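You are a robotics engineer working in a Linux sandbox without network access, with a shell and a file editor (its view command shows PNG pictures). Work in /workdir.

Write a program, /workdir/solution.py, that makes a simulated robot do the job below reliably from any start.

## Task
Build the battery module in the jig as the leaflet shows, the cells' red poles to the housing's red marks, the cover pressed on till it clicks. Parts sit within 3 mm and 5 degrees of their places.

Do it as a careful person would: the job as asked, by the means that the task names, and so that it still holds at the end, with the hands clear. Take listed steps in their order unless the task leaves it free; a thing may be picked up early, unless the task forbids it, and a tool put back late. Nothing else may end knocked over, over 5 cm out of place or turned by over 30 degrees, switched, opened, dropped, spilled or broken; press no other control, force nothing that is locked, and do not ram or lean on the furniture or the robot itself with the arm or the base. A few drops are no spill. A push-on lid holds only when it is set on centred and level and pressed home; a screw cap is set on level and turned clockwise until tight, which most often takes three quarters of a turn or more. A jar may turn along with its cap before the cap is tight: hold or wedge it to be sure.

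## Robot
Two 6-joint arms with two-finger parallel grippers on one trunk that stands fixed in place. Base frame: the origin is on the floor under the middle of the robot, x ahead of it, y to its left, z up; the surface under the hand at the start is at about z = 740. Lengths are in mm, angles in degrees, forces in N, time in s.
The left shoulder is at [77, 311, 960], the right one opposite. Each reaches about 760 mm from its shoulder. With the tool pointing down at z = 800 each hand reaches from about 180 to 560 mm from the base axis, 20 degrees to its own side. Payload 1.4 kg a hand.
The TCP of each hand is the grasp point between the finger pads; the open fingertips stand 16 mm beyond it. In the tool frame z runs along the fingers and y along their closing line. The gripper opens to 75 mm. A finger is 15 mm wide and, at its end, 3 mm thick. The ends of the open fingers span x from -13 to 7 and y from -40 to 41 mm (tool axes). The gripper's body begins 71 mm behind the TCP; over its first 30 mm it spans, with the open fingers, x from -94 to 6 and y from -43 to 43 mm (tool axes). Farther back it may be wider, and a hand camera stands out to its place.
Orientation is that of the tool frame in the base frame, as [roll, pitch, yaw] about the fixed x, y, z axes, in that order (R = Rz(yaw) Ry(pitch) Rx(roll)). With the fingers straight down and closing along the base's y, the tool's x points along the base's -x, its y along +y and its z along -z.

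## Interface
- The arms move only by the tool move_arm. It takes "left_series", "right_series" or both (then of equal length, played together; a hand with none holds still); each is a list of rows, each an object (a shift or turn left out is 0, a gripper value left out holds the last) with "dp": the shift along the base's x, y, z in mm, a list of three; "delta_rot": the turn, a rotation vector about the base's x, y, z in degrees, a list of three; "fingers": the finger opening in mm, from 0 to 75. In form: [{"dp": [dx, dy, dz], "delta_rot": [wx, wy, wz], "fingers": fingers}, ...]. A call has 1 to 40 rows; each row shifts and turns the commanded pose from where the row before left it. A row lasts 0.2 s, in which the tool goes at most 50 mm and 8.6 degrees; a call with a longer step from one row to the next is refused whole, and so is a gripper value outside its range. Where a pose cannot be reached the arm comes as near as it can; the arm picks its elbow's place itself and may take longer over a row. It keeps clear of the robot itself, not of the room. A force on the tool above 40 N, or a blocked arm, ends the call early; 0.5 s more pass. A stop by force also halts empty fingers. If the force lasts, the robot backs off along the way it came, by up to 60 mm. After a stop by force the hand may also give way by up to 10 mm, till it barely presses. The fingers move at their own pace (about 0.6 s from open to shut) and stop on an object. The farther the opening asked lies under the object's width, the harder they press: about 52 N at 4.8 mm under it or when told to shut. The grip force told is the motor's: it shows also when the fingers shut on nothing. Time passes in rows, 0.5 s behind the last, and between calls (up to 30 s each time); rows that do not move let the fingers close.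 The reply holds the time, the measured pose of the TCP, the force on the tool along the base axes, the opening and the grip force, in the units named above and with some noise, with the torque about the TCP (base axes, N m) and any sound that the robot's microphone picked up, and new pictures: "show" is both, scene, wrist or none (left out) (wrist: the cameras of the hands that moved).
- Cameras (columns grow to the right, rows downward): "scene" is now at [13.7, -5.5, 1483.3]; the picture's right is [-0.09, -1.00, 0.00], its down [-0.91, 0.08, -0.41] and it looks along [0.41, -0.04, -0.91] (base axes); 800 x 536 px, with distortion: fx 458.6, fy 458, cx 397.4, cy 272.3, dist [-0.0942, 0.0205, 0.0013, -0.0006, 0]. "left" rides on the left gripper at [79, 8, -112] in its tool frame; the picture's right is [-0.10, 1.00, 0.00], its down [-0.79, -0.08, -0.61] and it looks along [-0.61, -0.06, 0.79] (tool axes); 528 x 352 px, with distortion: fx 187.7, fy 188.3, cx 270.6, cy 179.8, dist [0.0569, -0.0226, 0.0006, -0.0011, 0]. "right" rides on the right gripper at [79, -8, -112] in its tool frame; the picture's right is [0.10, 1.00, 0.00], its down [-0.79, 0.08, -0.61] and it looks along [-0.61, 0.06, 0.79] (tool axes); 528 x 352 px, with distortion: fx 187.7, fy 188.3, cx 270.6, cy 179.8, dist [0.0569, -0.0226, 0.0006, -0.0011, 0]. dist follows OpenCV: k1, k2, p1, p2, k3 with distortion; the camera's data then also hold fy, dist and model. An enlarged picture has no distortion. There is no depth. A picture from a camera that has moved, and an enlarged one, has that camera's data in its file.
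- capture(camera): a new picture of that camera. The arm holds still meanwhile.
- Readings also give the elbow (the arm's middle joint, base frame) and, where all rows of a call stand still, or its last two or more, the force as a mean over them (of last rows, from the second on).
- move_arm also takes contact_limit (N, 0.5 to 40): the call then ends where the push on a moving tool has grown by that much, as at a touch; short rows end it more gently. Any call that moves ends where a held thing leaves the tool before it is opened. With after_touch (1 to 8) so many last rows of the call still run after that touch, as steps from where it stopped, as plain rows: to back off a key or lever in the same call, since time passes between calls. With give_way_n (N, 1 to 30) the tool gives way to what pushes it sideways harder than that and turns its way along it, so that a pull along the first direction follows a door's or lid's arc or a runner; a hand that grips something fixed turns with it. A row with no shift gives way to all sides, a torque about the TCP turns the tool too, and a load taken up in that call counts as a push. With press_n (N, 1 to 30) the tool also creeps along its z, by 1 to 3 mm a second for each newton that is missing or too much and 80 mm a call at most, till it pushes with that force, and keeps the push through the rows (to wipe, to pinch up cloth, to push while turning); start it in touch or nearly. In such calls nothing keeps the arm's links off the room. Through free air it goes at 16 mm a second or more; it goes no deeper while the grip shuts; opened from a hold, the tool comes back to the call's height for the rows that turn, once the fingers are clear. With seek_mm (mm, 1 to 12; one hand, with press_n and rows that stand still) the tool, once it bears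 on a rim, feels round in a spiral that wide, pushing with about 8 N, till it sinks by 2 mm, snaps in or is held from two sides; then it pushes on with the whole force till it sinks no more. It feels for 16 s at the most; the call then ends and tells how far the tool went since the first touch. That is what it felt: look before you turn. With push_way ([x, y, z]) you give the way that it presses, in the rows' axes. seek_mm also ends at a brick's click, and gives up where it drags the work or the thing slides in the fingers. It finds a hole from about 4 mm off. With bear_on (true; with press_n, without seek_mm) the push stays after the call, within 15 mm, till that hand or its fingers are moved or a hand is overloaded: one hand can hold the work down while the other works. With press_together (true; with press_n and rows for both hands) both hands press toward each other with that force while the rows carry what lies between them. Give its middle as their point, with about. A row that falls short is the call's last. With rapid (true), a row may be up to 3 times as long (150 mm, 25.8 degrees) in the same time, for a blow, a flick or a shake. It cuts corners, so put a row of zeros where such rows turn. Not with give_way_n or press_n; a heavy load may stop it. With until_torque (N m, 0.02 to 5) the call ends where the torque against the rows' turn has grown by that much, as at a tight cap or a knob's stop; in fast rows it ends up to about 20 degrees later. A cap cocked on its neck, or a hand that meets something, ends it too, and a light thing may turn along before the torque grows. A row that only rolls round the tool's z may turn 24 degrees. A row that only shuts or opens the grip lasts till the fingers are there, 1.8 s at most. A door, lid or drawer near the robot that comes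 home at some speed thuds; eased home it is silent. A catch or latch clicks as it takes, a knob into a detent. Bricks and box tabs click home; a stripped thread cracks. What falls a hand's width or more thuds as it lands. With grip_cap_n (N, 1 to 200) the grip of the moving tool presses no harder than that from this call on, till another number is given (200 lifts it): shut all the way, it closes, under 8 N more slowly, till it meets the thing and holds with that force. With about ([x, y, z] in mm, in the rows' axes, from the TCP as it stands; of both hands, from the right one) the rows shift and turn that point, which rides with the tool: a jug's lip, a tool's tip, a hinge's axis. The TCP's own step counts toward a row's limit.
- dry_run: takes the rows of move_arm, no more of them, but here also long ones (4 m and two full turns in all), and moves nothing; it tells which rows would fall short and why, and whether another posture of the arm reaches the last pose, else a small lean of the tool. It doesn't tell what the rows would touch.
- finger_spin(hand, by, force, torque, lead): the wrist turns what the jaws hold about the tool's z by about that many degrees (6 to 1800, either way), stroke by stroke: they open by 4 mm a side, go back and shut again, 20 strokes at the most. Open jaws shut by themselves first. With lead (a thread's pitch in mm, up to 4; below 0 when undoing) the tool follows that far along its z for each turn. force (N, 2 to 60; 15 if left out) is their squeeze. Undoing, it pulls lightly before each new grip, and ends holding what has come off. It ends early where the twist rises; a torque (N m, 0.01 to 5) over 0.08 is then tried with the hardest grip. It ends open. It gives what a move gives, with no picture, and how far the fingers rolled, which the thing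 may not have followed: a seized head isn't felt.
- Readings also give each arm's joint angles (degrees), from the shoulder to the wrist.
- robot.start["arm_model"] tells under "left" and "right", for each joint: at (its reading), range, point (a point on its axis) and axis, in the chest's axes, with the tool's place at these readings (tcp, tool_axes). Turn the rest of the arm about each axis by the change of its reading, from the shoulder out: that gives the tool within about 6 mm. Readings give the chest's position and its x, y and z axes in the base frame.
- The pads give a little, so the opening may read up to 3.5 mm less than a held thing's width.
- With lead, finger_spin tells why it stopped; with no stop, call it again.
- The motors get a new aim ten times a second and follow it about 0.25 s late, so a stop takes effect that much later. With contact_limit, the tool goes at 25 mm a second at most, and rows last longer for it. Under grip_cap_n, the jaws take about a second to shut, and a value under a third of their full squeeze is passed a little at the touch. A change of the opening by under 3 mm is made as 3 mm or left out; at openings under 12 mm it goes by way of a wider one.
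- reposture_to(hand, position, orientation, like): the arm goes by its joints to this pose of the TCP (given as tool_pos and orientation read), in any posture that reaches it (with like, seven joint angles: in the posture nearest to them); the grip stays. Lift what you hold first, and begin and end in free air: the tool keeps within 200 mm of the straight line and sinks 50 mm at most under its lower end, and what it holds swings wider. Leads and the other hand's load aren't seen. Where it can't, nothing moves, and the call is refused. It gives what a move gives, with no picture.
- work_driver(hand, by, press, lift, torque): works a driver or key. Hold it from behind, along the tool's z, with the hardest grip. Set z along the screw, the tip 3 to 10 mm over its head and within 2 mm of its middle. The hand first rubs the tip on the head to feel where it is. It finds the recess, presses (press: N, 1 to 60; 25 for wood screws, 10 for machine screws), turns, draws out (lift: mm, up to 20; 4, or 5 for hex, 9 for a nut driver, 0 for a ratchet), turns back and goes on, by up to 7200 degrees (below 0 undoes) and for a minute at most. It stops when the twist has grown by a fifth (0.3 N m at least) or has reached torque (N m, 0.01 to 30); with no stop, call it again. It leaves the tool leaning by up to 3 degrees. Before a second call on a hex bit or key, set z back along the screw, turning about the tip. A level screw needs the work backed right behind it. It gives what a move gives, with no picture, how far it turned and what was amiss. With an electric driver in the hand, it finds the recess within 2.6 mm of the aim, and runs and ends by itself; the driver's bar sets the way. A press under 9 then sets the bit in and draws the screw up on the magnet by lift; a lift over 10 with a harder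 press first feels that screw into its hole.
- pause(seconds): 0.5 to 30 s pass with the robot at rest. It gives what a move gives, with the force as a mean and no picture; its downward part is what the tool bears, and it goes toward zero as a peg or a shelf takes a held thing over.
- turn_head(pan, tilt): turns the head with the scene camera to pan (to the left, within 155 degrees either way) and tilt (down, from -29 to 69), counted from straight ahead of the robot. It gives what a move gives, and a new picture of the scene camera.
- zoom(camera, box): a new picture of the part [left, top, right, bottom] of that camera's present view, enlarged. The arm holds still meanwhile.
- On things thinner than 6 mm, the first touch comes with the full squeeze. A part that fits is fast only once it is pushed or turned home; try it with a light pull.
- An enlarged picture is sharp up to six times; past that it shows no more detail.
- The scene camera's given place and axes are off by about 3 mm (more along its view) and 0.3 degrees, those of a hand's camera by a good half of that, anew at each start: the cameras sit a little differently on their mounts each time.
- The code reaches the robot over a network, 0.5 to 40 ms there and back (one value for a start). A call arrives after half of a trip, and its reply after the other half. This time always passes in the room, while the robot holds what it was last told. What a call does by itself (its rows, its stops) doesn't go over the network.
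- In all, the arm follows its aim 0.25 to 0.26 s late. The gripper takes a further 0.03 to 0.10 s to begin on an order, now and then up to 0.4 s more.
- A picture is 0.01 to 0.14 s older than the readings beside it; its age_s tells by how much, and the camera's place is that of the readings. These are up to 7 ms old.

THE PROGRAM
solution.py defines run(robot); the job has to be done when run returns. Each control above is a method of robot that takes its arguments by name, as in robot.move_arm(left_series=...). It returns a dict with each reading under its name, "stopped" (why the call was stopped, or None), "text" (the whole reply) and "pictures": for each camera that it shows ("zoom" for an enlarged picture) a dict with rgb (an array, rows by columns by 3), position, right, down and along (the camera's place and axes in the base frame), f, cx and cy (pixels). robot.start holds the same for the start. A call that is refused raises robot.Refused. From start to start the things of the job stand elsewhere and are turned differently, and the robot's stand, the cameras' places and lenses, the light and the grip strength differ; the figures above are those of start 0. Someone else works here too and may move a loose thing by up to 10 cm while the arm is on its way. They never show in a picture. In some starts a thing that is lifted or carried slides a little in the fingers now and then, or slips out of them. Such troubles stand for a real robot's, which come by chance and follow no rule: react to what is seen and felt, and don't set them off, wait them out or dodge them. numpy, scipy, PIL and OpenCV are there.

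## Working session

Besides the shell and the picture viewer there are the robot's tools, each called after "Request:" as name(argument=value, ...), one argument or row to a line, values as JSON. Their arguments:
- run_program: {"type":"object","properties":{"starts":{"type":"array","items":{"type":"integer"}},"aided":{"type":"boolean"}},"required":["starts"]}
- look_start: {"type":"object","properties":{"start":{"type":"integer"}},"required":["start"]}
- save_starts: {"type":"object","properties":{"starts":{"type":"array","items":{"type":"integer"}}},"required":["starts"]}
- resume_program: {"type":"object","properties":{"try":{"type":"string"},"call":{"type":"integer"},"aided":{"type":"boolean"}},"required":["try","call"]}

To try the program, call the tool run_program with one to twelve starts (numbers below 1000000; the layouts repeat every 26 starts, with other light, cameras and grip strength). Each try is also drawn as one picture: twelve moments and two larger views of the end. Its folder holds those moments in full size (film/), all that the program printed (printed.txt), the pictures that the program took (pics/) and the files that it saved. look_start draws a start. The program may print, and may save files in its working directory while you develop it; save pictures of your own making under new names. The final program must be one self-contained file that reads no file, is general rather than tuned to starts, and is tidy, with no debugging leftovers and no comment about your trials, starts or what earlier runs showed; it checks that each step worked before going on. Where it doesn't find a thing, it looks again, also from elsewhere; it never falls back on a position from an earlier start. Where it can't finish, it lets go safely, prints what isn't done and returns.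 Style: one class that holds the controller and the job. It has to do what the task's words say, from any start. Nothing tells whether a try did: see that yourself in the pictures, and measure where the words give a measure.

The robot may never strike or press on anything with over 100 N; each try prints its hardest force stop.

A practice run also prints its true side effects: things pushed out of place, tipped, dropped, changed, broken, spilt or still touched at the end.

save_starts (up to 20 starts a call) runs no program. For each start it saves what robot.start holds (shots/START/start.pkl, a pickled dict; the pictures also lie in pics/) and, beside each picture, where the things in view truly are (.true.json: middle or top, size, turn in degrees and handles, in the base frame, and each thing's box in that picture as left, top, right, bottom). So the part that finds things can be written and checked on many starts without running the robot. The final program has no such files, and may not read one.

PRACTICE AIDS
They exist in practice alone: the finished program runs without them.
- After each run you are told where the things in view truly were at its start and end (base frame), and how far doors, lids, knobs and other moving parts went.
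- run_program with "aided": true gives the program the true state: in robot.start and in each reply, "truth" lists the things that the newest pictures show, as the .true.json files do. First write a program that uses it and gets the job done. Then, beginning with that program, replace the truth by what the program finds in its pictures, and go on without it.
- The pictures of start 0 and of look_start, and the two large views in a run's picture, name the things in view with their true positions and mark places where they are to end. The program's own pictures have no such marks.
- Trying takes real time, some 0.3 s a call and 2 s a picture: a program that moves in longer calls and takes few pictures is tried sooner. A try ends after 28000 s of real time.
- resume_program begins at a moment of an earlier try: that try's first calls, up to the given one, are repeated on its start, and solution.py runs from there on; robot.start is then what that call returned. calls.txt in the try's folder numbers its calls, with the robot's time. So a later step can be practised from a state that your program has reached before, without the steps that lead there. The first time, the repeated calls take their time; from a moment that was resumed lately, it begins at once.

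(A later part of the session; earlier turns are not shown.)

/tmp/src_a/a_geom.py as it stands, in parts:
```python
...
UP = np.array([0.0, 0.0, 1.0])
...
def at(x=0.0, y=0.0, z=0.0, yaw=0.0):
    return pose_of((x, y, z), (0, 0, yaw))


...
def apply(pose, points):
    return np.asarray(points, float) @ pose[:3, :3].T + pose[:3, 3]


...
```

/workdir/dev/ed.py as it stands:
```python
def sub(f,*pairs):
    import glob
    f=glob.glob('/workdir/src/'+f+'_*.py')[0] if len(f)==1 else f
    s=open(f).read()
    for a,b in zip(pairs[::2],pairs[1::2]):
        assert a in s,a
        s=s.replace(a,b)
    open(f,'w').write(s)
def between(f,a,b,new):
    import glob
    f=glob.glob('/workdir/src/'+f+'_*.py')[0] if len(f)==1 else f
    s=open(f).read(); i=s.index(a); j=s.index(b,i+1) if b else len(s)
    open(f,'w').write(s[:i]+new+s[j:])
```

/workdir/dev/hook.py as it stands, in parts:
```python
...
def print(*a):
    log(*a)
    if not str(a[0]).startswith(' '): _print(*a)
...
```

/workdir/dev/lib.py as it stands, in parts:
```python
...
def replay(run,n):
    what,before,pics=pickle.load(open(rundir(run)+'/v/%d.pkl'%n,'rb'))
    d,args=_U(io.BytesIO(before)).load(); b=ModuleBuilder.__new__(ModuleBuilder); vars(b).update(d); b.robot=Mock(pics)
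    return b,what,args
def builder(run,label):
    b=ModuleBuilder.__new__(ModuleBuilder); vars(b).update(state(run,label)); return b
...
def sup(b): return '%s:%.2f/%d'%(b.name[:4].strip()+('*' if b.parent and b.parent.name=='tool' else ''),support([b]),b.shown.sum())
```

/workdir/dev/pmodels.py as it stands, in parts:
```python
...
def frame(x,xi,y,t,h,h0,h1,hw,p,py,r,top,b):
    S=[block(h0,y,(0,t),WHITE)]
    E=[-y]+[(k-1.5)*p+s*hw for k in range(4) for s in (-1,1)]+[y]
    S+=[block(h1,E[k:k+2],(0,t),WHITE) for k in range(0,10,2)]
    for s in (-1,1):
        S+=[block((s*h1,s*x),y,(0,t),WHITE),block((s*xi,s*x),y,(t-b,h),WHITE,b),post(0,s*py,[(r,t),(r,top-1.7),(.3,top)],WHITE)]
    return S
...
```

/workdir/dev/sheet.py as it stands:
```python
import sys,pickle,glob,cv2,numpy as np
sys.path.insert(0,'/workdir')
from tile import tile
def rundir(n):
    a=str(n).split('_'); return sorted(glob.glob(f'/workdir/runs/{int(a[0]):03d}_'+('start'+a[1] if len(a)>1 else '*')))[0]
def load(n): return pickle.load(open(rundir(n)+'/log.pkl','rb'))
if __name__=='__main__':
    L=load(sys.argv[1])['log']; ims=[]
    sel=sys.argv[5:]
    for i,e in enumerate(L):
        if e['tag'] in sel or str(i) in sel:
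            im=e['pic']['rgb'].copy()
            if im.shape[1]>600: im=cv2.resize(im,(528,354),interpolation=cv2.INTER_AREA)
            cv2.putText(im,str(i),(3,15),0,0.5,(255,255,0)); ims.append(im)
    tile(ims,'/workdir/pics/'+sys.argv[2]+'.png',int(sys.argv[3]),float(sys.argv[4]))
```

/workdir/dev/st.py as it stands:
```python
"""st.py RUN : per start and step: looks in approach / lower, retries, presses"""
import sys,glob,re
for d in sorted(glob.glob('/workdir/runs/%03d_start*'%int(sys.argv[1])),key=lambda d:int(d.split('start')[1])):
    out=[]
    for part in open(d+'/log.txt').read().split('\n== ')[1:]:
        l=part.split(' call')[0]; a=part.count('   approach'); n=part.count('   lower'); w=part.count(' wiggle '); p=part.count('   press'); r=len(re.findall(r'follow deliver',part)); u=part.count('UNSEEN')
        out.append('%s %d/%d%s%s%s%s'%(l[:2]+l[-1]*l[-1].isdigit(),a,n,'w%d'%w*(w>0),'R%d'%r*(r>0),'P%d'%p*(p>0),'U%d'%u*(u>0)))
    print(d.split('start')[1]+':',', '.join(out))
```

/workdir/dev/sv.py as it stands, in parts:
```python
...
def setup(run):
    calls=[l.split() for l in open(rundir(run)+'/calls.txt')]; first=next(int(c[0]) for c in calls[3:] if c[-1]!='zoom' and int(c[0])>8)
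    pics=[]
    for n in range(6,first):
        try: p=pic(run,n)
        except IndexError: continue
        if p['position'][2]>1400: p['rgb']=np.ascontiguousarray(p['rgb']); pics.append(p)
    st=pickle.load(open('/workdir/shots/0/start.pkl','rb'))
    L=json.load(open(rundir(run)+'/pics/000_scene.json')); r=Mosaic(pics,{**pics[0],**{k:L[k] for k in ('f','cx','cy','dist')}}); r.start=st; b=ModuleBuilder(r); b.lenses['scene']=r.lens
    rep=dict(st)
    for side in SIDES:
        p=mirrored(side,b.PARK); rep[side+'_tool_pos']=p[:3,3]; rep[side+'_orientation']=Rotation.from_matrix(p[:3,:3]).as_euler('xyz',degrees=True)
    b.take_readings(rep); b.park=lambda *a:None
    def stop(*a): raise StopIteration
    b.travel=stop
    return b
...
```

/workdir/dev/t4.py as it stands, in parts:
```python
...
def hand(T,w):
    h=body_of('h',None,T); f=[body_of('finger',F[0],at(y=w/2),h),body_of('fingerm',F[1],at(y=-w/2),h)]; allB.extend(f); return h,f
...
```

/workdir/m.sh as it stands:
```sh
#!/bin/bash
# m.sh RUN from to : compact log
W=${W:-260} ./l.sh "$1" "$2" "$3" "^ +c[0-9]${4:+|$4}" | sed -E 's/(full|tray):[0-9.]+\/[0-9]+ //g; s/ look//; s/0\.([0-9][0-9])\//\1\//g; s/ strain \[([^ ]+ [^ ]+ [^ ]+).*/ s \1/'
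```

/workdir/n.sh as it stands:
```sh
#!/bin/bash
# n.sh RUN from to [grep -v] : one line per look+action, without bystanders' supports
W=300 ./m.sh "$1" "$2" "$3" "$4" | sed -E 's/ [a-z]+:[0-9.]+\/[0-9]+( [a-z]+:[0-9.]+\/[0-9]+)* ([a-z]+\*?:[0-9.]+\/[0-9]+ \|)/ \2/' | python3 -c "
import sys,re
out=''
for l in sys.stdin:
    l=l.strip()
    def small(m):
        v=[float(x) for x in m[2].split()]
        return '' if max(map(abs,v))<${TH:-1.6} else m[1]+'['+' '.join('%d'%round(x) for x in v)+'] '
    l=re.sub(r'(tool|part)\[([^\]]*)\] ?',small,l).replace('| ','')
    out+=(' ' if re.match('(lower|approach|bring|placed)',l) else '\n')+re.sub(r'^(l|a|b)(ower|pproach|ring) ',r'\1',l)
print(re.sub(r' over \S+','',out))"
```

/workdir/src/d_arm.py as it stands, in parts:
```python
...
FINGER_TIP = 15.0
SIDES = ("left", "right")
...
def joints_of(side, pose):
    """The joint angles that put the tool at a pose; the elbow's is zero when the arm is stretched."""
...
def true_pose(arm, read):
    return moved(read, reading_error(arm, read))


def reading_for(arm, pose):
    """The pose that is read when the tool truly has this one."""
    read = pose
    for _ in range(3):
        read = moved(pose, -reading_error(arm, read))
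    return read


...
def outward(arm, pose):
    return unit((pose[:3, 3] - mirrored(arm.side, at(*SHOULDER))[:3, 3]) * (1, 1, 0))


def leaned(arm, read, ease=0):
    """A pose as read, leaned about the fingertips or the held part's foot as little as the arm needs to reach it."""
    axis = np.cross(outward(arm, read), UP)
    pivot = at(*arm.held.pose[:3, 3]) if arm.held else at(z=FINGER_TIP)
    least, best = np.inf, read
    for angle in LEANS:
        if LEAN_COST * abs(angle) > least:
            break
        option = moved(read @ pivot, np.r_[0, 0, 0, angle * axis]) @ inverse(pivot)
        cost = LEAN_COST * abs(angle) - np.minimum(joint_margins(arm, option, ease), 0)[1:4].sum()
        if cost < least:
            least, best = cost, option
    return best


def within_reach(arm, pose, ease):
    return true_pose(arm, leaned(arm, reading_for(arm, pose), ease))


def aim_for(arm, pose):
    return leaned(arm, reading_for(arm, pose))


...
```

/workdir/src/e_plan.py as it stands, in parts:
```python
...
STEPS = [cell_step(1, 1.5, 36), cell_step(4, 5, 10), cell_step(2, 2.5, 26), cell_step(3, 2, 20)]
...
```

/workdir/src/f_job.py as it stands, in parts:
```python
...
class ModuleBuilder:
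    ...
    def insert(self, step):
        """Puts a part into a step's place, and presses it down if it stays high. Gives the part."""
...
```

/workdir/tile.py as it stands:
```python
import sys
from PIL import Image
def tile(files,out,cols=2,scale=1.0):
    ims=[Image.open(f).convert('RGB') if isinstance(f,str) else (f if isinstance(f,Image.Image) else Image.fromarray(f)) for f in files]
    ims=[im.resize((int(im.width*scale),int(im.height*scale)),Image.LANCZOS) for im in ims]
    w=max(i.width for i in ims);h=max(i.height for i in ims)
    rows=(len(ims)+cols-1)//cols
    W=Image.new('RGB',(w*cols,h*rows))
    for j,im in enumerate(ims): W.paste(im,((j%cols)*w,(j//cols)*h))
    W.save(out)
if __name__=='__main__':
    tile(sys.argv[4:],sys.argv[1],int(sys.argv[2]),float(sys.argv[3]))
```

Request:
run_program(
  starts=[14,15,16,17,18,19,39,32],
  aided=true,
)

```text
start 14: the program ran to its end; ended at 1190 s after 1456 calls; force stops 0; side effects: none; picture: runs/031_start14/film.png
truly, at the start (base frame, mm): prismatic cell middle [496.0, 274.0, 783.0], turned -116.0 degrees; prismatic cell middle [434.0, 214.0, 783.0], turned -69.0 degrees; prismatic cell middle [426.0, 148.0, 783.0], turned -108.0 degrees; prismatic cell middle [397.0, -6.0, 783.0], turned -110.0 degrees; cell separator middle [620.0, 231.0, 777.0], turned -90.0 degrees; cell separator middle [620.0, 184.0, 777.0], turned -90.0 degrees; cell separator middle [620.0, 139.0, 777.0], turned -90.0 degrees; pole frame middle [632.0, -203.0, 746.0], turned -81.0 degrees; sense board middle [529.0, -245.0, 762.0], turned -90.0 degrees; bus bar middle [479.0, -236.0, 757.0], turned -96.0 degrees; bus bar middle [486.0, -309.0, 757.0], turned -68.0 degrees; bus bar middle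 [479.0, -367.0, 757.0], turned -90.0 degrees; red terminal pillar middle [529.0, -330.0, 764.0], turned -90.0 degrees; black terminal pillar middle [529.0, -380.0, 764.0], turned -90.0 degrees; vented cover middle [617.0, -403.0, 777.0], turned -91.0 degrees
truly, at the end (base frame, mm): prismatic cell middle [516.0, -37.0, 795.0], turned 90.0 degrees; prismatic cell middle [516.0, -91.0, 795.0], turned 90.0 degrees; prismatic cell middle [516.0, -10.0, 795.0], turned -90.0 degrees; pole frame middle [516.0, -51.0, 830.0], turned -90.0 degrees; sense board middle [517.0, -51.0, 834.0], turned -90.0 degrees; bus bar middle [533.0, -23.0, 836.0], turned -90.0 degrees; bus bar middle [533.0, -78.0, 836.0], turned -90.0 degrees; bus bar middle [500.0, -50.0, 836.0], turned -90.0 degrees; red terminal pillar middle [499.0, -9.0, 844.0], turned 9.0 degrees; black terminal pillar middle [499.0, -91.0, 844.0], turned 6.0 degrees; vented cover middle [515.0, -50.0, 829.0], turned -90.0 degrees
The module is built and its cover has clicked.

start 15: the program ran to its end; ended at 1353 s after 1670 calls; force stops 0; side effects: none; picture: runs/031_start15/film.png
truly, at the start (base frame, mm): prismatic cell middle [462.0, 278.0, 783.0], turned -61.0 degrees; prismatic cell middle [506.0, 205.0, 783.0], turned -92.0 degrees; prismatic cell middle [414.0, 52.0, 783.0], turned -121.0 degrees; prismatic cell middle [512.0, 108.0, 783.0], turned -105.0 degrees; cell separator middle [620.0, 231.0, 777.0], turned -90.0 degrees; cell separator middle [620.0, 184.0, 777.0], turned -90.0 degrees; cell separator middle [620.0, 139.0, 777.0], turned -90.0 degrees; pole frame middle [648.0, -217.0, 746.0], turned -68.0 degrees; sense board middle [529.0, -245.0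, 762.0], turned -90.0 degrees; bus bar middle [495.0, -233.0, 757.0], turned -91.0 degrees; bus bar middle [487.0, -302.0, 757.0], turned -73.0 degrees; bus bar middle [479.0, -368.0, 757.0], turned -84.0 degrees; red terminal pillar middle [529.0, -330.0, 764.0], turned -90.0 degrees; black terminal pillar middle [529.0, -380.0, 764.0], turned -90.0 degrees; vented cover middle [627.0, -388.0, 777.0], turned -107.0 degrees
truly, at the end (base frame, mm): prismatic cell middle [516.0, -37.0, 795.0], turned 90.0 degrees; prismatic cell middle [516.0, -90.0, 795.0], turned 90.0 degrees; prismatic cell middle [516.0, -63.0, 795.0], turned -90.0 degrees; prismatic cell middle [516.0, -10.0, 795.0], turned -90.0 degrees; pole frame middle [516.0, -51.0, 830.0], turned -90.0 degrees; sense board middle [516.0, -51.0, 834.0], turned -90.0 degrees; bus bar middle [533.0, -23.0, 836.0], turned -90.0 degrees; bus bar middle [533.0, -77.0, 836.0], turned -90.0 degrees; bus bar middle [498.0, -49.0, 836.0], turned -89.0 degrees; red terminal pillar middle [499.0, -9.0, 844.0], turned 9.0 degrees; black terminal pillar middle [499.0, -91.0, 844.0], turned 14.0 degrees; vented cover middle [515.0, -50.0, 829.0], turned -90.0 degrees
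cell 1: the cell slipped out of the fingers
The module is built and its cover has clicked.

start 16: the program ran to its end; ended at 1235 s after 1558 calls; force stops 0; side effects: none; picture: runs/031_start16/film.png
truly, at the start (base frame, mm): prismatic cell middle [362.0, 272.0, 783.0], turned -118.0 degrees; prismatic cell middle [486.0, 235.0, 783.0], turned -61.0 degrees; prismatic cell middle [421.0, 92.0, 783.0], turned -84.0 degrees; prismatic cell middle [406.0, 32.0, 783.0], turned -94.0 degrees; cell separator middle [620.0, 231.0, 777.0], turned -90.0 degrees; cell separator middle [620.0, 184.0, 777.0], turned -90.0 degrees; cell separator middle [620.0, 139.0, 777.0], turned -90.0 degrees; pole frame middle [639.0, -204.0, 746.0], turned -65.0 degrees; sense board middle [529.0, -245.0, 762.0], turned -90.0 degrees; bus bar middle [490.0, -219.0, 757.0], turned -97.0 degrees; bus bar middle [491.0, -281.0, 757.0], turned -82.0 degrees; bus bar middle [478.0, -360.0, 757.0], turned -89.0 degrees; red terminal pillar middle [529.0, -330.0, 764.0], turned -90.0 degrees; black terminal pillar middle [529.0, -380.0, 764.0], turned -90.0 degrees; vented cover middle [704.0, -401.0, 777.0], turned -80.0 degrees
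truly, at the end (base frame, mm): prismatic cell middle [516.0, -64.0, 795.0], turned -90.0 degrees; prismatic cell middle [515.0, -37.0, 795.0], turned 90.0 degrees; prismatic cell middle [516.0, -90.0, 795.0], turned 90.0 degrees; prismatic cell middle [516.0, -10.0, 795.0], turned -90.0 degrees; pole frame middle [516.0, -50.0, 830.0], turned 90.0 degrees; sense board middle [516.0, -49.0, 834.0], turned -90.0 degrees; bus bar middle [532.0, -23.0, 836.0], turned -90.0 degrees; bus bar middle [533.0, -77.0, 836.0], turned -89.0 degrees; bus bar middle [499.0, -50.0, 836.0], turned -90.0 degrees; red terminal pillar middle [499.0, -10.0, 844.0], turned 9.0 degrees; black terminal pillar middle [499.0, -90.0, 844.0], turned 14.0 degrees; vented cover middle [515.0, -50.0, 829.0], turned -90.0 degrees
The module is built and its cover has clicked.

start 17: the program ran to its end; ended at 1185 s after 1504 calls; force stops 0; side effects: none; picture: runs/031_start17/film.png
truly, at the start (base frame, mm): prismatic cell middle [428.0, 265.0, 783.0], turned -86.0 degrees; prismatic cell middle [387.0, 199.0, 783.0], turned -127.0 degrees; prismatic cell middle [461.0, 204.0, 783.0], turned -112.0 degrees; prismatic cell middle [493.0, 112.0, 783.0], turned -100.0 degrees; cell separator middle [620.0, 231.0, 777.0], turned -90.0 degrees; cell separator middle [620.0, 184.0, 777.0], turned -90.0 degrees; cell separator middle [620.0, 139.0, 777.0], turned -90.0 degrees; pole frame middle [621.0, -265.0, 746.0], turned -92.0 degrees; sense board middle [529.0, -245.0, 762.0], turned -90.0 degrees; bus bar middle [489.0, -227.0, 757.0], turned -94.0 degrees; bus bar middle [493.0, -295.0, 757.0], turned -97.0 degrees; bus bar middle [493.0, -369.0, 757.0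], turned -92.0 degrees; red terminal pillar middle [529.0, -330.0, 764.0], turned -90.0 degrees; black terminal pillar middle [529.0, -380.0, 764.0], turned -90.0 degrees; vented cover middle [631.0, -421.0, 777.0], turned -102.0 degrees
truly, at the end (base frame, mm): prismatic cell middle [516.0, -64.0, 795.0], turned -90.0 degrees; prismatic cell middle [516.0, -91.0, 795.0], turned 90.0 degrees; prismatic cell middle [516.0, -37.0, 795.0], turned 90.0 degrees; prismatic cell middle [516.0, -9.0, 795.0], turned -90.0 degrees; pole frame middle [516.0, -50.0, 830.0], turned -90.0 degrees; sense board middle [516.0, -50.0, 834.0], turned -90.0 degrees; bus bar middle [533.0, -22.0, 836.0], turned -90.0 degrees; bus bar middle [533.0, -78.0, 836.0], turned -90.0 degrees; bus bar middle [499.0, -50.0, 836.0], turned -90.0 degrees; red terminal pillar middle [500.0, -9.0, 844.0], turned 6.0 degrees; black terminal pillar middle [499.0, -91.0, 844.0], turned 14.0 degrees; vented cover middle [515.0, -50.0, 829.0], turned -90.0 degrees
The module is built and its cover has clicked.

start 18: the program ran to its end; ended at 1081 s after 1268 calls; force stops 0; side effects: none; picture: runs/031_start18/film.png
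truly, at the start (base frame, mm): prismatic cell middle [431.0, 325.0, 783.0], turned -61.0 degrees; prismatic cell middle [427.0, 246.0, 783.0], turned -91.0 degrees; prismatic cell middle [448.0, 162.0, 783.0], turned -79.0 degrees; prismatic cell middle [419.0, 67.0, 783.0], turned -62.0 degrees; cell separator middle [620.0, 231.0, 777.0], turned -90.0 degrees; cell separator middle [620.0, 184.0, 777.0], turned -90.0 degrees; cell separator middle [620.0, 139.0, 777.0], turned -90.0 degrees; pole frame middle [644.0, -208.0, 746.0], turned -95.0 degrees; sense board middle [529.0, -245.0, 762.0], turned -90.0 degrees; bus bar middle [481.0, -228.0, 757.0], turned -88.0 degrees; bus bar middle [484.0, -302.0, 757.0], turned -101.0 degrees; bus bar middle [494.0, -373.0, 757.0], turned -94.0 degrees; red terminal pillar middle [529.0, -330.0, 764.0], turned -90.0 degrees; black terminal pillar middle [529.0, -380.0, 764.0], turned -90.0 degrees; vented cover middle [651.0, -382.0, 777.0], turned -106.0 degrees; four-cell housing middle [515.0, -50.0, 799.0], turned -90.0 degrees
truly, at the end (base frame, mm): prismatic cell middle [515.0, -64.0, 795.0], turned -90.0 degrees; prismatic cell middle [515.0, -37.0, 795.0], turned 90.0 degrees; prismatic cell middle [515.0, -91.0, 795.0], turned 90.0 degrees; prismatic cell middle [515.0, -10.0, 795.0], turned -90.0 degrees; cell separator middle [515.0, -77.0, 793.0], turned -90.0 degrees; cell separator middle [514.0, -51.0, 793.0], turned -90.0 degrees; cell separator middle [514.0, -23.0, 793.0], turned -90.0 degrees; pole frame middle [636.0, -207.0, 746.0], turned -95.0 degrees; sense board middle [529.0, -245.0, 762.0], turned -90.0 degrees; bus bar middle [481.0, -228.0, 757.0], turned -88.0 degrees; bus bar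 middle [484.0, -302.0, 757.0], turned -101.0 degrees; bus bar middle [494.0, -373.0, 757.0], turned -94.0 degrees; red terminal pillar middle [529.0, -330.0, 764.0], turned -90.0 degrees; black terminal pillar middle [529.0, -380.0, 764.0], turned -90.0 degrees; vented cover middle [651.0, -382.0, 777.0], turned -106.0 degrees
cell 4: the cell doesn't sit in the fingers as it should
cell 2: the cell doesn't sit in the fingers as it should
frame: the fingers didn't close on the frame
frame: the fingers didn't close on the frame
frame: the fingers didn't close on the frame
frame: the fingers didn't close on the frame
frame: the fingers didn't close on the frame
frame: the fingers didn't close on the frame
Not done: frame, board, bar 1, bar 3, bar 2, red pillar, black pillar, cover

start 19: the program ran to its end; ended at 1198 s after 1477 calls; force stops 0; side effects: none; picture: runs/031_start19/film.png
truly, at the start (base frame, mm): prismatic cell middle [504.0, 286.0, 783.0], turned -87.0 degrees; prismatic cell middle [466.0, 214.0, 783.0], turned -100.0 degrees; prismatic cell middle [396.0, 130.0, 783.0], turned -83.0 degrees; prismatic cell middle [462.0, 81.0, 783.0], turned -80.0 degrees; cell separator middle [620.0, 231.0, 777.0], turned -90.0 degrees; cell separator middle [620.0, 184.0, 777.0], turned -90.0 degrees; cell separator middle [620.0, 139.0, 777.0], turned -90.0 degrees; pole frame middle [644.0, -139.0, 746.0], turned -107.0 degrees; sense board middle [529.0, -245.0, 762.0], turned -90.0 degrees; bus bar middle [481.0, -225.0, 757.0], turned -91.0 degrees; bus bar middle [489.0, -310.0, 757.0], turned -93.0 degrees; bus bar middle [479.0, -367.0, 757.0], turned -90.0 degrees; red terminal pillar middle [529.0, -330.0, 764.0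], turned -90.0 degrees; black terminal pillar middle [529.0, -380.0, 764.0], turned -90.0 degrees; vented cover middle [621.0, -385.0, 777.0], turned -120.0 degrees
truly, at the end (base frame, mm): prismatic cell middle [516.0, -37.0, 795.0], turned 90.0 degrees; prismatic cell middle [516.0, -91.0, 795.0], turned 90.0 degrees; prismatic cell middle [516.0, -10.0, 795.0], turned -90.0 degrees; pole frame middle [516.0, -51.0, 830.0], turned -90.0 degrees; sense board middle [516.0, -51.0, 834.0], turned -90.0 degrees; bus bar middle [532.0, -23.0, 836.0], turned -90.0 degrees; bus bar middle [534.0, -78.0, 836.0], turned -90.0 degrees; bus bar middle [499.0, -51.0, 836.0], turned -90.0 degrees; red terminal pillar middle [499.0, -10.0, 844.0], turned 9.0 degrees; black terminal pillar middle [499.0, -92.0, 844.0], turned 10.0 degrees; vented cover middle [515.0, -50.0, 829.0], turned -90.0 degrees
The module is built and its cover has clicked.

start 39: the program ran to its end; ended at 1297 s after 1564 calls; force stops 0; side effects: none; picture: runs/031_start39/film.png
truly, at the start (base frame, mm): prismatic cell middle [399.0, 227.0, 783.0], turned -71.0 degrees; prismatic cell middle [515.0, 257.0, 783.0], turned -101.0 degrees; prismatic cell middle [522.0, 184.0, 783.0], turned -109.0 degrees; prismatic cell middle [423.0, 99.0, 783.0], turned -78.0 degrees; cell separator middle [620.0, 231.0, 777.0], turned -90.0 degrees; cell separator middle [620.0, 184.0, 777.0], turned -90.0 degrees; cell separator middle [620.0, 139.0, 777.0], turned -90.0 degrees; pole frame middle [608.0, -248.0, 746.0], turned -91.0 degrees; sense board middle [529.0, -245.0, 762.0], turned -90.0 degrees; bus bar middle [480.0, -223.0, 757.0], turned -92.0 degrees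; bus bar middle [493.0, -302.0, 757.0], turned -98.0 degrees; bus bar middle [479.0, -367.0, 757.0], turned -90.0 degrees; red terminal pillar middle [529.0, -330.0, 764.0], turned -90.0 degrees; black terminal pillar middle [529.0, -380.0, 764.0], turned -90.0 degrees; vented cover middle [626.0, -404.0, 777.0], turned -81.0 degrees
truly, at the end (base frame, mm): prismatic cell middle [516.0, -90.0, 795.0], turned 90.0 degrees; prismatic cell middle [516.0, -64.0, 795.0], turned -90.0 degrees; prismatic cell middle [516.0, -36.0, 795.0], turned 90.0 degrees; prismatic cell middle [516.0, -10.0, 795.0], turned -91.0 degrees; pole frame middle [515.0, -51.0, 830.0], turned 90.0 degrees; sense board middle [516.0, -50.0, 834.0], turned -90.0 degrees; bus bar middle [533.0, -23.0, 836.0], turned -90.0 degrees; bus bar middle [533.0, -77.0, 836.0], turned -90.0 degrees; red terminal pillar middle [499.0, -9.0, 844.0], turned 10.0 degrees; black terminal pillar middle [499.0, -91.0, 844.0], turned 10.0 degrees; vented cover middle [515.0, -50.0, 829.0], turned -90.0 degrees
cell 4: the cell doesn't sit in the fingers as it should
bar 3: a bar is no longer where it was seen
The module is built and its cover has clicked.

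start 32: the program ran to its end; ended at 1223 s after 1545 calls; force stops 0; side effects: none; picture: runs/031_start32/film.png
truly, at the start (base frame, mm): prismatic cell middle [509.0, 327.0, 783.0], turned -64.0 degrees; prismatic cell middle [429.0, 252.0, 783.0], turned -129.0 degrees; prismatic cell middle [403.0, 97.0, 783.0], turned -66.0 degrees; prismatic cell middle [496.0, 102.0, 783.0], turned -101.0 degrees; cell separator middle [620.0, 231.0, 777.0], turned -90.0 degrees; cell separator middle [620.0, 184.0, 777.0], turned -90.0 degrees; cell separator middle [620.0, 139.0, 777.0], turned -90.0 degrees; pole frame middle [626.0, -255.0, 746.0], turned -100.0 degrees; sense board middle [512.0, -257.0, 755.0], turned -87.0 degrees; bus bar middle [476.0, -217.0, 757.0], turned -91.0 degrees; bus bar middle [480.0, -300.0, 757.0], turned -96.0 degrees; bus bar middle [486.0, -369.0, 757.0], turned -89.0 degrees; red terminal pillar middle [529.0, -330.0, 764.0], turned -90.0 degrees; black terminal pillar middle [529.0, -380.0, 764.0], turned -90.0 degrees; vented cover middle [733.0, -333.0, 777.0], turned -100.0 degrees
truly, at the end (base frame, mm): prismatic cell middle [516.0, -37.0, 795.0], turned 90.0 degrees; prismatic cell middle [516.0, -63.0, 795.0], turned -90.0 degrees; prismatic cell middle [516.0, -10.0, 795.0], turned -90.0 degrees; prismatic cell middle [516.0, -90.0, 795.0], turned 90.0 degrees; pole frame middle [516.0, -51.0, 830.0], turned -90.0 degrees; sense board middle [516.0, -51.0, 834.0], turned -90.0 degrees; bus bar middle [532.0, -23.0, 836.0], turned -90.0 degrees; bus bar middle [533.0, -77.0, 836.0], turned -90.0 degrees; bus bar middle [499.0, -50.0, 836.0], turned -90.0 degrees; red terminal pillar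 middle [499.0, -10.0, 844.0], turned 11.0 degrees; black terminal pillar middle [499.0, -90.0, 844.0], turned 12.0 degrees; vented cover middle [515.0, -50.0, 829.0], turned -90.0 degrees
cell 2: the cell slipped out of the fingers
The module is built and its cover has clicked.
```

```bash
cd /workdir; python dev/st.py 31; ./n.sh 31_18 'frame' 'zzz' 'has|examine' | cut -c1-170 | head -22; grep "set_fingers pick" runs/031_start18/log.txt | tail -6 | cut -c1-100;  grep -B7 "doesn't sit" runs/031_start18/log.txt runs/031_start39/log.txt -h | grep -vE "^ +c[0-9]" | sed -E 's/ +/ /g' | cut -c1-220
```

```text
14: ce1 5/20, ce4 9/28, ce2 9/23, ce3 9/27, se1 5/25, se2 8/23, se3 4/23, fr 6/19, bo 5/16, ba1 4/17, ba3 5/18, ba2 4/17, re 4/16, bl 5/15, co 4/27P5U2
15: ce1 12/17, ce4 8/25, ce2 8/28, ce3 10/29, se1 4/27, se2 4/25, se3 4/22, fr 9/30, bo 5/33w2R1, ba1 4/20, ba3 5/16, ba2 8/17, re 4/17, bl 4/16, co 4/29P5U2
16: ce1 5/20, ce4 9/24, ce2 8/26, ce3 8/30U2, se1 4/27, se2 6/26, se3 4/21, fr 9/29, bo 5/16, ba1 6/17, ba3 4/25R1, ba2 4/17, re 5/16, bl 7/17, co 5/30P9U2
17: ce1 7/20, ce4 12/26, ce2 10/28, ce3 12/25, se1 5/29, se2 4/25, se3 4/25, fr 5/19, bo 8/16, ba1 6/17, ba3 4/17, ba2 7/16, re 4/19, bl 6/17, co 5/26P9U2
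18: ce1 6/20, ce4 14/55w2R1, ce2 12/45, ce3 9/29, se1 4/26, se2 4/26, se3 4/26, fr 34/0
19: ce1 5/24, ce4 9/29, ce2 8/29, ce3 8/27, se1 4/27, se2 4/24, se3 4/21, fr 5/18, bo 5/16, ba1 5/14, ba3 5/18, ba2 7/18, re 9/16, bl 4/17, co 4/28P8U2
32: ce1 5/18, ce4 11/26, ce2 15/29, ce3 12/29U2, se1 9/23, se2 7/27, se3 5/20, fr 4/16, bo 4/18, ba1 5/16, ba3 4/16, ba2 7/17, re 4/18, bl 4/16, co 4/27P10U2
39: ce1 6/19, ce4 12/37, ce2 9/27, ce3 10/25, se1 5/25, se2 4/28, se3 5/24, fr 7/15, bo 4/14, ba1 4/18, ba3 7/18, ba2 4/15, re 5/17, bl 5/15, co 5/29P8U2

== frame call 1096 t 1686
#351 choose [636.4 -208.6 739.6 -0 -0 -4.9] right merit 14.7 q [9.3 85.2 0 91.1 14.5 -75.4] 0.0s
#352 d14 fram:81/385 tool[3 2 10 0 -1 0] T[-7 -2 -1 -0 0.] a[5.3 0.5 -46.4 0.9 -0 0.1] [0 0 0.]
#353 d4 fram:88/266 tool[-1 0 -2 0 0 -1] part[-2 0 0 0 0 -2] T[-9 -2 -1 -2 0.] a[-2.1 1.8 -15.7 0.8 0.4 -1.3] [2.6 -0.7 0.6]
#354 d4 fram:89/245 T[-9 -1 -2 -2 0.] a[-2.3 1.9 -6 0.2 0.3 -0.6] [1.3 -0.7 0.3]
#355 d4 fram:88/246 T[-9 -0 -2 -1 0.] a[-0.7 2.2 -4.2 0.1 0.2 -0.4] [0.8 -1.4 -0.1]
#356 d4 fram:87/243 T[-9 0 -3 -2 0.] a[-1.1 1.8 -0.9 0.2 0.2 -0.6] [1.2 -0.8 -0.2]
frame: the fingers didn't close on the frame
#357 stock 10 pictures
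#358 choose [639.1 -209.8 736.9 0 -0 -5.2] right merit 12.9 q [9.1 85.5 0 90.7 14.5 -75.3] 0.1s
#359 d14 fram:82/381 tool[1 -1 3 0 0 1] part[-2 0 2 0 0 0] T[-7 -2 -1 -0 0.] a[1.1 0.2 -42.3 0.7 1.4 -0.3] [0 0 0.]
#360 d4 fram:88/256 tool[-1 1 -2 0 0 -1] part[-2 0 -1 0 0 -1] T[-9 -2 -2 -2 0.] a[-1.3 2.7 -14.3 0.6 0.3 -1.4] [1 -1 -0.9]
#361 d4 fram:89/248 T[-10 -1 -2 -2 0.] a[-2.7 1.7 -7.5 -0.1 0.6 -0.7] [2 -0.1 1.9]
#362 d4 fram:91/243 T[-10 0 -3 -2 0.] a[-1.5 1.8 -4.8 -0.2 0.5 -0.6] [2.1 -0.7 1.5]
#363 d4 fram:90/240 T[-10 1 -3 -2 0.] a[-1.3 2 -1 -0.2 0.6 -0.6] [2.2 -0.5 1.4]
frame: the fingers didn't close on the frame
#364 stock 10 pictures
#365 choose [639.7 -209.9 736.6 0 -0 -5.3] right merit 12.6 q [9.1 85.5 0 90.7 14.5 -75.2] 0.1s
#366 d14 fram:81/393 tool[1 -2 3 0 0 1] part[-2 0 3 0 0 0] T[-7 -2 -1 -0 0.] a[0.9 4.9 -40.7 0.6 1.5 -0.1] [0 0 0.]
#367 d4 fram:88/261 part[-2 0 -1 0 0 -1] T[-9 -2 -1 -2 0.] a[-2.5 3.3 -15.2 0.4 0.6 -1.2] [2.6 -0.1 0.2]
#368 d4 fram:90/256 T[-9 -1 -2 -2 0.] a[-2.5 2.3 -15.6 0.1 0.4 -0.9] [1.5 -0.4 0 ]
     c1110 set_fingers pick r 2 [ 630.8 -203.8  761.3] F [-0.4 -0.2  2.1] w 0.0 43.3 
     c1139 set_fingers pick r 2 [ 631.3 -203.2  760.9] F [ 0.1 -0.2  1.6] w 0.0 40.7 
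     c1170 set_fingers pick r 2 [ 630.  -201.4  761.6] F [ 1.3 -1.2  2.1] w 0.0 40.3 
     c1203 set_fingers pick r 2 [ 622.6 -203.4  758. ] F [ 4.9  0.  -2.4] w 0.0 44.0 
     c1234 set_fingers pick r 2 [ 624.3 -203.1  759.4] F [1.6 0.5 1.8] w 0.0 44.9 
     c1262 set_fingers pick r 2 [ 623.4 -203.   761.1] F [-9.1 -1.9  1.8] w 0.0 44.5 
 #64 d3 full:0.95/355 hous:0.90/328 cell:0.83/163 tray:0.40/41 bar:0.82/35 cell*:0.67/145 | tool[-0.4 -0.1 -1.3 -0.1 0.4 0. ] part[-0.9 -0.3 0.3 0.4 -0.6 0.5] T[-10. -3. -3. 0. 6.] 
 lower [ 0.7 -2.9 -46. -3.2 4.5 -0. ] over 6.0 strain [ 0.2 0.7 0.8 0.3 -0.2 0.2] [-6.9, -2.2, -2.0]
 #65 d3 full:0.94/333 hous:0.92/324 cell:0.77/168 tray:0.38/41 bar:0.81/38 cell*:0.86/151 | tool[ 3.9 2.4 4.6 0.4 -0.7 0. ] part[ 0.9 0.1 -0.3 -0.1 0.6 -0.3] T[-7. -3. -0. 0. 6.] 
 lower [ -5.1 -2.5 -49.2 -2.9 5.1 -0.3] over 9.2 strain [ 0.3 0.1 0.5 0.2 -0.1 0. ] [-8.8, -4.1, -2.6]
 #66 d3 full:0.95/321 hous:0.85/344 cell:0.91/133 tray:0.42/34 bar:0.78/32 cell*:0.59/149 | tool[ 3.3 1.2 4.1 0.7 -1.2 -0.1] T[-1. -0. 6. 0. 5.] 
cell 4: the cell doesn't sit in the fingers as it should
--
 #157 d3 full:0.95/301 hous:0.87/329 cell:0.60/121 cell:0.62/92 cell*:0.72/148 | T[-7. -3. 0. 0. 3.] 
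 lower [ -0.3 0. -45.3 -1.6 3. -0.2] over 5.3 strain [-0.1 -0.2 -0.3 -0. 0.1 0.1] [-1.7, -0.1, -0.2]
 #158 d3 full:0.94/297 hous:0.88/324 cell:0.57/122 cell:0.60/96 cell*:0.74/147 | tool[ 0.9 -0.5 -0. 0. 0. 0. ] T[-6. -3. -0. -0. 3.] 
 lower [ -0.8 -1.3 -43.9 -1.7 3.1 0.1] over 3.9 strain [-0.3 0.3 -0. 0.1 -0. 0. ] [-2.2, -1.0, -0.3]
 #159 d3 full:0.93/307 hous:0.85/332 cell:0.47/114 cell:0.56/106 cell*:0.51/150 | tool[ 2.9 1.8 6. 0.6 -1.3 -0.1] T[-3. -1. 7. 0. 3.] 
cell 2: the cell doesn't sit in the fingers as it should
--
 #53 d4 full:0.94/79 hous:0.82/35 cell:0.86/128 | T[-6. 4. 0. 0. 0.] 
 approach [-0.9 -0.6 -0. 0.3 0.2 0.8] [ 0.9 0.2 -1.9]
 #54 d8 full:0.94/85 hous:0.92/119 cell*:0.83/101 | tool[ 0.1 -1.1 -2.6 0.1 -0.4 0.3] T[-6. 4. -1. 0. 0.] 
 #55 d12 full:0.83/293 hous:0.78/254 cell:0.48/80 tray:0.37/58 bar:0.76/51 boar:0.89/32 cell*:0.60/145 | tool[ 1.1 -0.5 2.6 -0.2 0.7 1.5] T[-9. 2. 2. -0. 1.] 
cell 4: the cell doesn't sit in the fingers as it should
```

```bash
cd /workdir/dev && cat show.py | head -30; python show.py 31_18 1 352 356 ; python - <<'EOF'
from lib import *
for r in ['31_%d'%k for k in (14,15,16,17,18,19,32,39)]+['30_%d'%k for k in (0,1,2,4,9,10,12,13)]:
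    b=builder(r,'cell1'); print(r,*[b.arms[s].camera.pose[:3,3] for s in SIDES],*[sup(x) for s in SIDES for x in b.arms[s].hand[:2]])
EOF
```

```text
"""show.py RUN scale n[:view[:x0,y0,x1,y1]] ... -> pics/a.png (look replayed with the present code)"""
from lib import *
run,scale=sys.argv[1],float(sys.argv[2]); ims=[]
for a in sys.argv[3:]:
    if '_' in a: run=a; continue
    a=a.split(':'); b,what,args=replay(run,int(a[0])); seen=b.look(*args); s=LAST[0][int(a[1]) if len(a)>1 and a[1] else 0]
    print(a[0],*[sup(x) for x in s.bodies if x.shown.sum()>10])
    im=draw(s,scale)
    if s.view.camera.name!='scene': im=im[::-1,::-1]
    if len(a)>2:
        x0,y0,x1,y1=[int(float(t)*scale) for t in a[2].split(',')]; im=im[y0:y1,x0:x1]
    im=np.ascontiguousarray((255*(im/255)**.8).astype(np.uint8)); cv2.putText(im,a[0],(3,15),0,.5,(255,255,0)); ims.append(im)
h=max(i.shape[0] for i in ims); cv2.imwrite('/workdir/pics/a.png',np.hstack([np.pad(i,((0,h-i.shape[0]),(0,3),(0,0))) for i in ims])[...,::-1])
352 full:0.77/61 hous:0.90/45 cell:0.92/49 cell:0.74/89 tray:0.41/74 sepa:0.70/23 boar:0.95/75 fram:0.81/394
356 full:0.21/15 tray:0.80/21 fram:0.87/243
31_14 [  79.     10.29 -113.16] [  79.2    -9.05 -113.48] fing*:0.89/34 fing*:0.91/71 fing*:0.86/47 fing*:0.90/64
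31_15 [  78.54    6.64 -111.7 ] [  80.49   -7.62 -113.45] fing*:0.65/19 fing*:0.94/64 fing*:0.90/45 fing*:0.91/64
31_16 [  78.9     7.45 -112.5 ] [  76.81   -7.51 -112.69] fing*:0.73/22 fing*:0.95/71 fing*:0.86/53 fing*:0.90/59
31_17 [  78.7     8.8  -111.12] [  80.42   -8.2  -114.88] fing*:0.00/0 fing*:0.95/69 fing*:0.89/42 fing*:0.92/59
31_18 [  79.52    6.51 -113.74] [  79.25   -6.69 -113.61] fing*:0.87/27 fing*:0.91/60 fing*:0.93/54 fing*:0.88/37
31_19 [  79.8     8.41 -113.87] [  77.68   -7.48 -114.33] fing*:0.76/25 fing*:0.89/68 fing*:0.89/57 fing*:0.91/50
31_32 [  78.21    8.16 -113.99] [  78.25   -6.8  -114.57] fing*:0.81/17 fing*:0.90/69 fing*:0.83/55 fing*:0.91/61
31_39 [  78.49    7.47 -113.53] [  76.64   -7.96 -110.79] fing*:0.65/16 fing*:0.94/68 fing*:0.83/44 fing*:0.90/57
30_0 [  77.17    6.71 -112.7 ] [  79.37   -6.96 -113.13] fing*:0.71/20 fing*:0.93/64 fing*:0.83/50 fing*:0.90/58
30_1 [  78.93    8.34 -112.15] [  81.07   -8.11 -113.19] fing*:0.89/31 fing*:0.94/68 fing*:0.80/55 fing*:0.91/62
30_2 [  77.67    9.25 -112.23] [  80.01   -8.48 -112.28] fing*:0.64/18 fing*:0.85/64 fing*:0.93/55 fing*:0.91/49
30_4 [  80.64    8.42 -113.66] [  78.38   -7.12 -111.69] fing*:0.87/34 fing*:0.94/66 fing*:0.84/51 fing*:0.91/61
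30_9 [  78.86    7.63 -112.3 ] [  78.73   -7.16 -112.42] fing*:0.89/32 fing*:0.80/62 fing*:0.90/45 fing*:0.93/64
30_10 [  78.79    7.29 -109.83] [  79.83   -6.93 -114.67] fing*:0.86/24 fing*:0.94/67 fing*:0.86/52 fing*:0.92/60
30_12 [  79.67    7.9  -113.85] [  79.08   -4.88 -112.59] fing*:0.69/22 fing*:0.94/65 fing*:0.92/55 fing*:0.93/54
30_13 [  81.2     9.79 -114.5 ] [  78.67  -10.41 -112.83] fing*:0.63/15 fing*:0.94/65 fing*:0.83/43 fing*:0.90/57
```

View /workdir/pics/a.png

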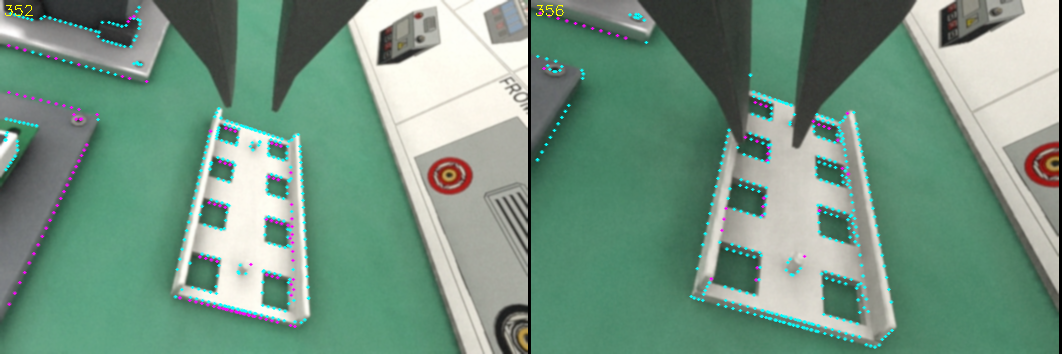

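```bash
cd /workdir && cat > /tmp/e6.py <<'EOF'
import sys; sys.path.insert(0,'/workdir/dev')
from ed import *
sub('d','''def leaned(arm, read, ease=0):
    """A pose as read, leaned about the fingertips or the held part's foot as little as the arm needs to reach it."""
    axis = np.cross(outward(arm, read), UP)
    pivot = at(*arm.held.pose[:3, 3]) if arm.held else at(z=FINGER_TIP)
''','''def foot_of(arm):
    """The held part's underside or else the fingertips, in the tool's frame."""
    return arm.held.pose[:3, 3] if arm.held else FINGER_TIP * UP


def leaned(arm, read, ease=0):
    """A pose as read, leaned about the tool's foot as little as the arm needs to reach it."""
    axis, pivot = np.cross(outward(arm, read), UP), at(*foot_of(arm))
''','''def within_reach(arm, pose, ease):
    return true_pose(arm, leaned(arm, reading_for(arm, pose), ease))
''','''def within_reach(arm, pose, ease=0):
    """The same for a true pose."""
    option = true_pose(arm, leaned(arm, reading_for(arm, pose), ease))
    return at(*apply(pose, foot_of(arm)) - apply(option, foot_of(arm))) @ option
''','''    return leaned(arm, reading_for(arm, pose))
''','''    return leaned(arm, reading_for(arm, within_reach(arm, pose)))
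''')
EOF
python /tmp/e6.py; ./n.sh 31_18 'cell 4' 'cell 2' 'has|examine' | sed -n '/#5[3-9]/,/#66/p' | cut -c1-170 | head -16; cd dev; python show.py 31_18 1 64 66 66:1:200,90,600,440
```

```text
#53 d4 cell:97/133 T[-6 -2 0 0 0.] a[-2.7 -1.6 -34.2 -0.3 0.6 0.3] [2.7 0.6 -1.4]
#54 d4 cell:95/137 T[-6 -2 0 -0 0.] a[-1.5 -0.7 -35.7 0.1 0.1 -0.2] [0.4 0.3 0.2]
#55 d4 cell:87/131 T[-6 -3 0 0 0.] a[1.4 1.4 -7.4 0.7 -0.7 -0.1] [-2 -0.5 2.3]
#56 d4 cell:84/136 T[-6 -2 0 0 0.] a[1 1.1 -1 0.6 -0.6 -0.2] [-1.3 -1.1 2.6]
#57 d8 cell*:89/94 tool[1 -1 -3 0 0 0] T[-7 -3 -1 1 1.]
#58 d12 cell*:82/144 T[-8 -3 1 -1 2.] b[-0.6 0.6 1.6 -0.6 1.5 0.7] [0 0 0.]
#59 d5 cell*:92/150 T[-5 -2 0 1 1.] b[-5.5 -3.6 -0.2 -0.5 0.9 -0.5] [3.2 2 0.4]
#60 d5 cell*:90/149 T[-6 -3 -0 0 0.] b[-1.6 -0.8 1.1 -0 -0 -0.3] [3.5 1.8 -0.4]
#61 d5 cell*:92/150 T[-6 -3 -0 -0 0.] b[1.9 -0.8 -0.8 -0.1 0.3 0.3] [-1.5 0.4 0.7]
#62 d5 cell*:90/142 tool[-3 -1 0 0 0 0] T[-6 -2 -1 -0 4.] b[6.9 2.6 0.5 -1.9 4 1.1] [-4.2 -2.9 -2.3] l[6.4 -1.5 -53.5 -1.9 4 1.1] s 0 0 0
#63 d3 cell*:80/150 tool[-3 -2 -2 0 0 0] T[-5 -3 0 1 4.] l[4.9 -1.4 -47.6 -2.2 3.8 -0.5] s 0.2 1 0.1
#64 d3 cell*:67/145 T[-10 -3 -3 0 6.] l[0.7 -2.9 -46 -3.2 4.5 -0 ] s 0.2 0.7 0.8
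#65 d3 cell*:86/151 tool[4 2 5 0 -1 0] T[-7 -3 -0 0 6.] l[-5.1 -2.5 -49.2 -2.9 5.1 -0.3] s 0.3 0.1 0.5
#66 d3 cell*:59/149 tool[3 1 4 1 -1 0] T[-1 -0 6 0 5.]
64 full:0.95/354 hous:0.89/331 cell:0.81/164 tray:0.42/41 bar:0.82/35 cell*:0.68/146
66 full:0.94/320 hous:0.85/343 cell:0.90/136 tray:0.45/34 bar:0.75/32 cell*:0.58/151
66 full:0.94/320 hous:0.85/343 cell:0.90/136 tray:0.45/34 bar:0.75/32 cell*:0.58/151
```

View /workdir/pics/a.png

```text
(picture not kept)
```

```bash
cd /workdir/dev && cat > t34.py <<'EOF'
from lib import *
run=sys.argv[1]
st=pickle.load(open('/workdir/shots/0/start.pkl','rb'))
for n in range(int(sys.argv[2]),int(sys.argv[3])+1):
    b,what,args=replay(run,n)
    if what!='look': continue
    arm=args[0]; p=[p for p in b.robot.pics if p['kw']['camera']==arm.side][0]
    cam=apply(arm.read,(79,8 if arm.side=='left' else -8,-112))
    t0=arm.tool.pose; q=joints_of(arm.side,arm.read)[2],joints_of(arm.side,t0)[2]
    tz=[[t['centre'] for t in (x['truth']['things'] if isinstance(x['truth'],dict) else x['truth']) if t['name']=='prismatic cell' and t['centre'][2]>800] for x in b.robot.pics]
    print(n,'cam moved',np.array(p['position'])-cam,'age',p.get('age_s'),'elbow %.1f %.1f'%q,tz)
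EOF
python t34.py 31_18 60 66; python t34.py 31_18 156 159; python t34.py 31_39 55 55; python - <<'EOF'
from lib import *
for step in STEPS:
    g=step.grips[0]; print(step.label,joints_of(g.side,at(515,-50,748)@step.place@g.pose)[2].round(),joints_of(g.side,at(515,-50,748+step.gate+10)@step.place@g.pose)[2].round(),end='; ')
EOF
```

```text
60 cam moved [-0.23 -0.45 -0.02] age 0.048 elbow 42.7 57.1 [[[455.0, -82.0, 847.0]], [[455.0, -82.0, 847.0]]]
61 cam moved [ 0.06 -0.4   0.33] age 0.039 elbow 25.4 46.7 [[[479.0, -82.0, 849.0]], [[479.0, -82.0, 849.0]]]
62 cam moved [-0.15 -0.17  0.24] age 0.032 elbow 18.5 45.1 [[[506.0, -90.0, 848.0]], [[506.0, -90.0, 848.0]]]
63 cam moved [-0.33 -0.64  0.04] age 0.047 elbow 18.3 46.4 [[[507.0, -90.0, 841.0]], [[507.0, -90.0, 841.0]]]
64 cam moved [-0.03 -0.37 -0.19] age 0.035 elbow 20.2 48.8 [[[511.0, -90.0, 840.0]], [[515.0, -89.0, 843.0]]]
65 cam moved [-0.25 -0.72  0.03] age 0.032 elbow 20.5 48.3 [[[517.0, -90.0, 843.0]], [[517.0, -90.0, 843.0]]]
66 cam moved [-0.48 -0.54 -0.22] age 0.054 elbow 15.5 45.5 [[[517.0, -90.0, 841.0]], [[514.0, -91.0, 837.0]]]
156 cam moved [-0.31 -0.45 -0.09] age 0.056 elbow 19.1 48.2 [[[512.0, -38.0, 843.0]], [[512.0, -38.0, 843.0]]]
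157 cam moved [-0.11 -0.45  0.21] age 0.036 elbow 20.3 48.5 [[[513.0, -38.0, 839.0]], [[513.0, -38.0, 839.0]]]
158 cam moved [-0.11 -0.74 -0.01] age 0.05 elbow 21.5 48.5 [[[513.0, -37.0, 838.0]], [[513.0, -37.0, 838.0]]]
159 cam moved [-0.18 -0.39 -0.03] age 0.034 elbow 15.7 46.6 [[[515.0, -36.0, 837.0]], [[512.0, -37.0, 830.0]]]
55 cam moved [ 0.08 -0.5  -0.52] age 0.042 elbow 56.4 61.0 [[[437.0, -88.0, 846.0]], [[439.0, -86.0, 845.0]]]
cell 1 47.0 40.0; cell 4 33.0 21.0; cell 2 41.0 32.0; cell 3 40.0 30.0; separator 1 66.0 58.0; separator 2 57.0 49.0; separator 3 47.0 37.0; frame 42.0 35.0; board 63.0 61.0; bar 1 50.0 47.0; bar 3 63.0 60.0; bar 2 69.0 66.0; red pillar 51.0 48.0; black pillar 38.0 34.0; cover 67.0 53.0; 
```

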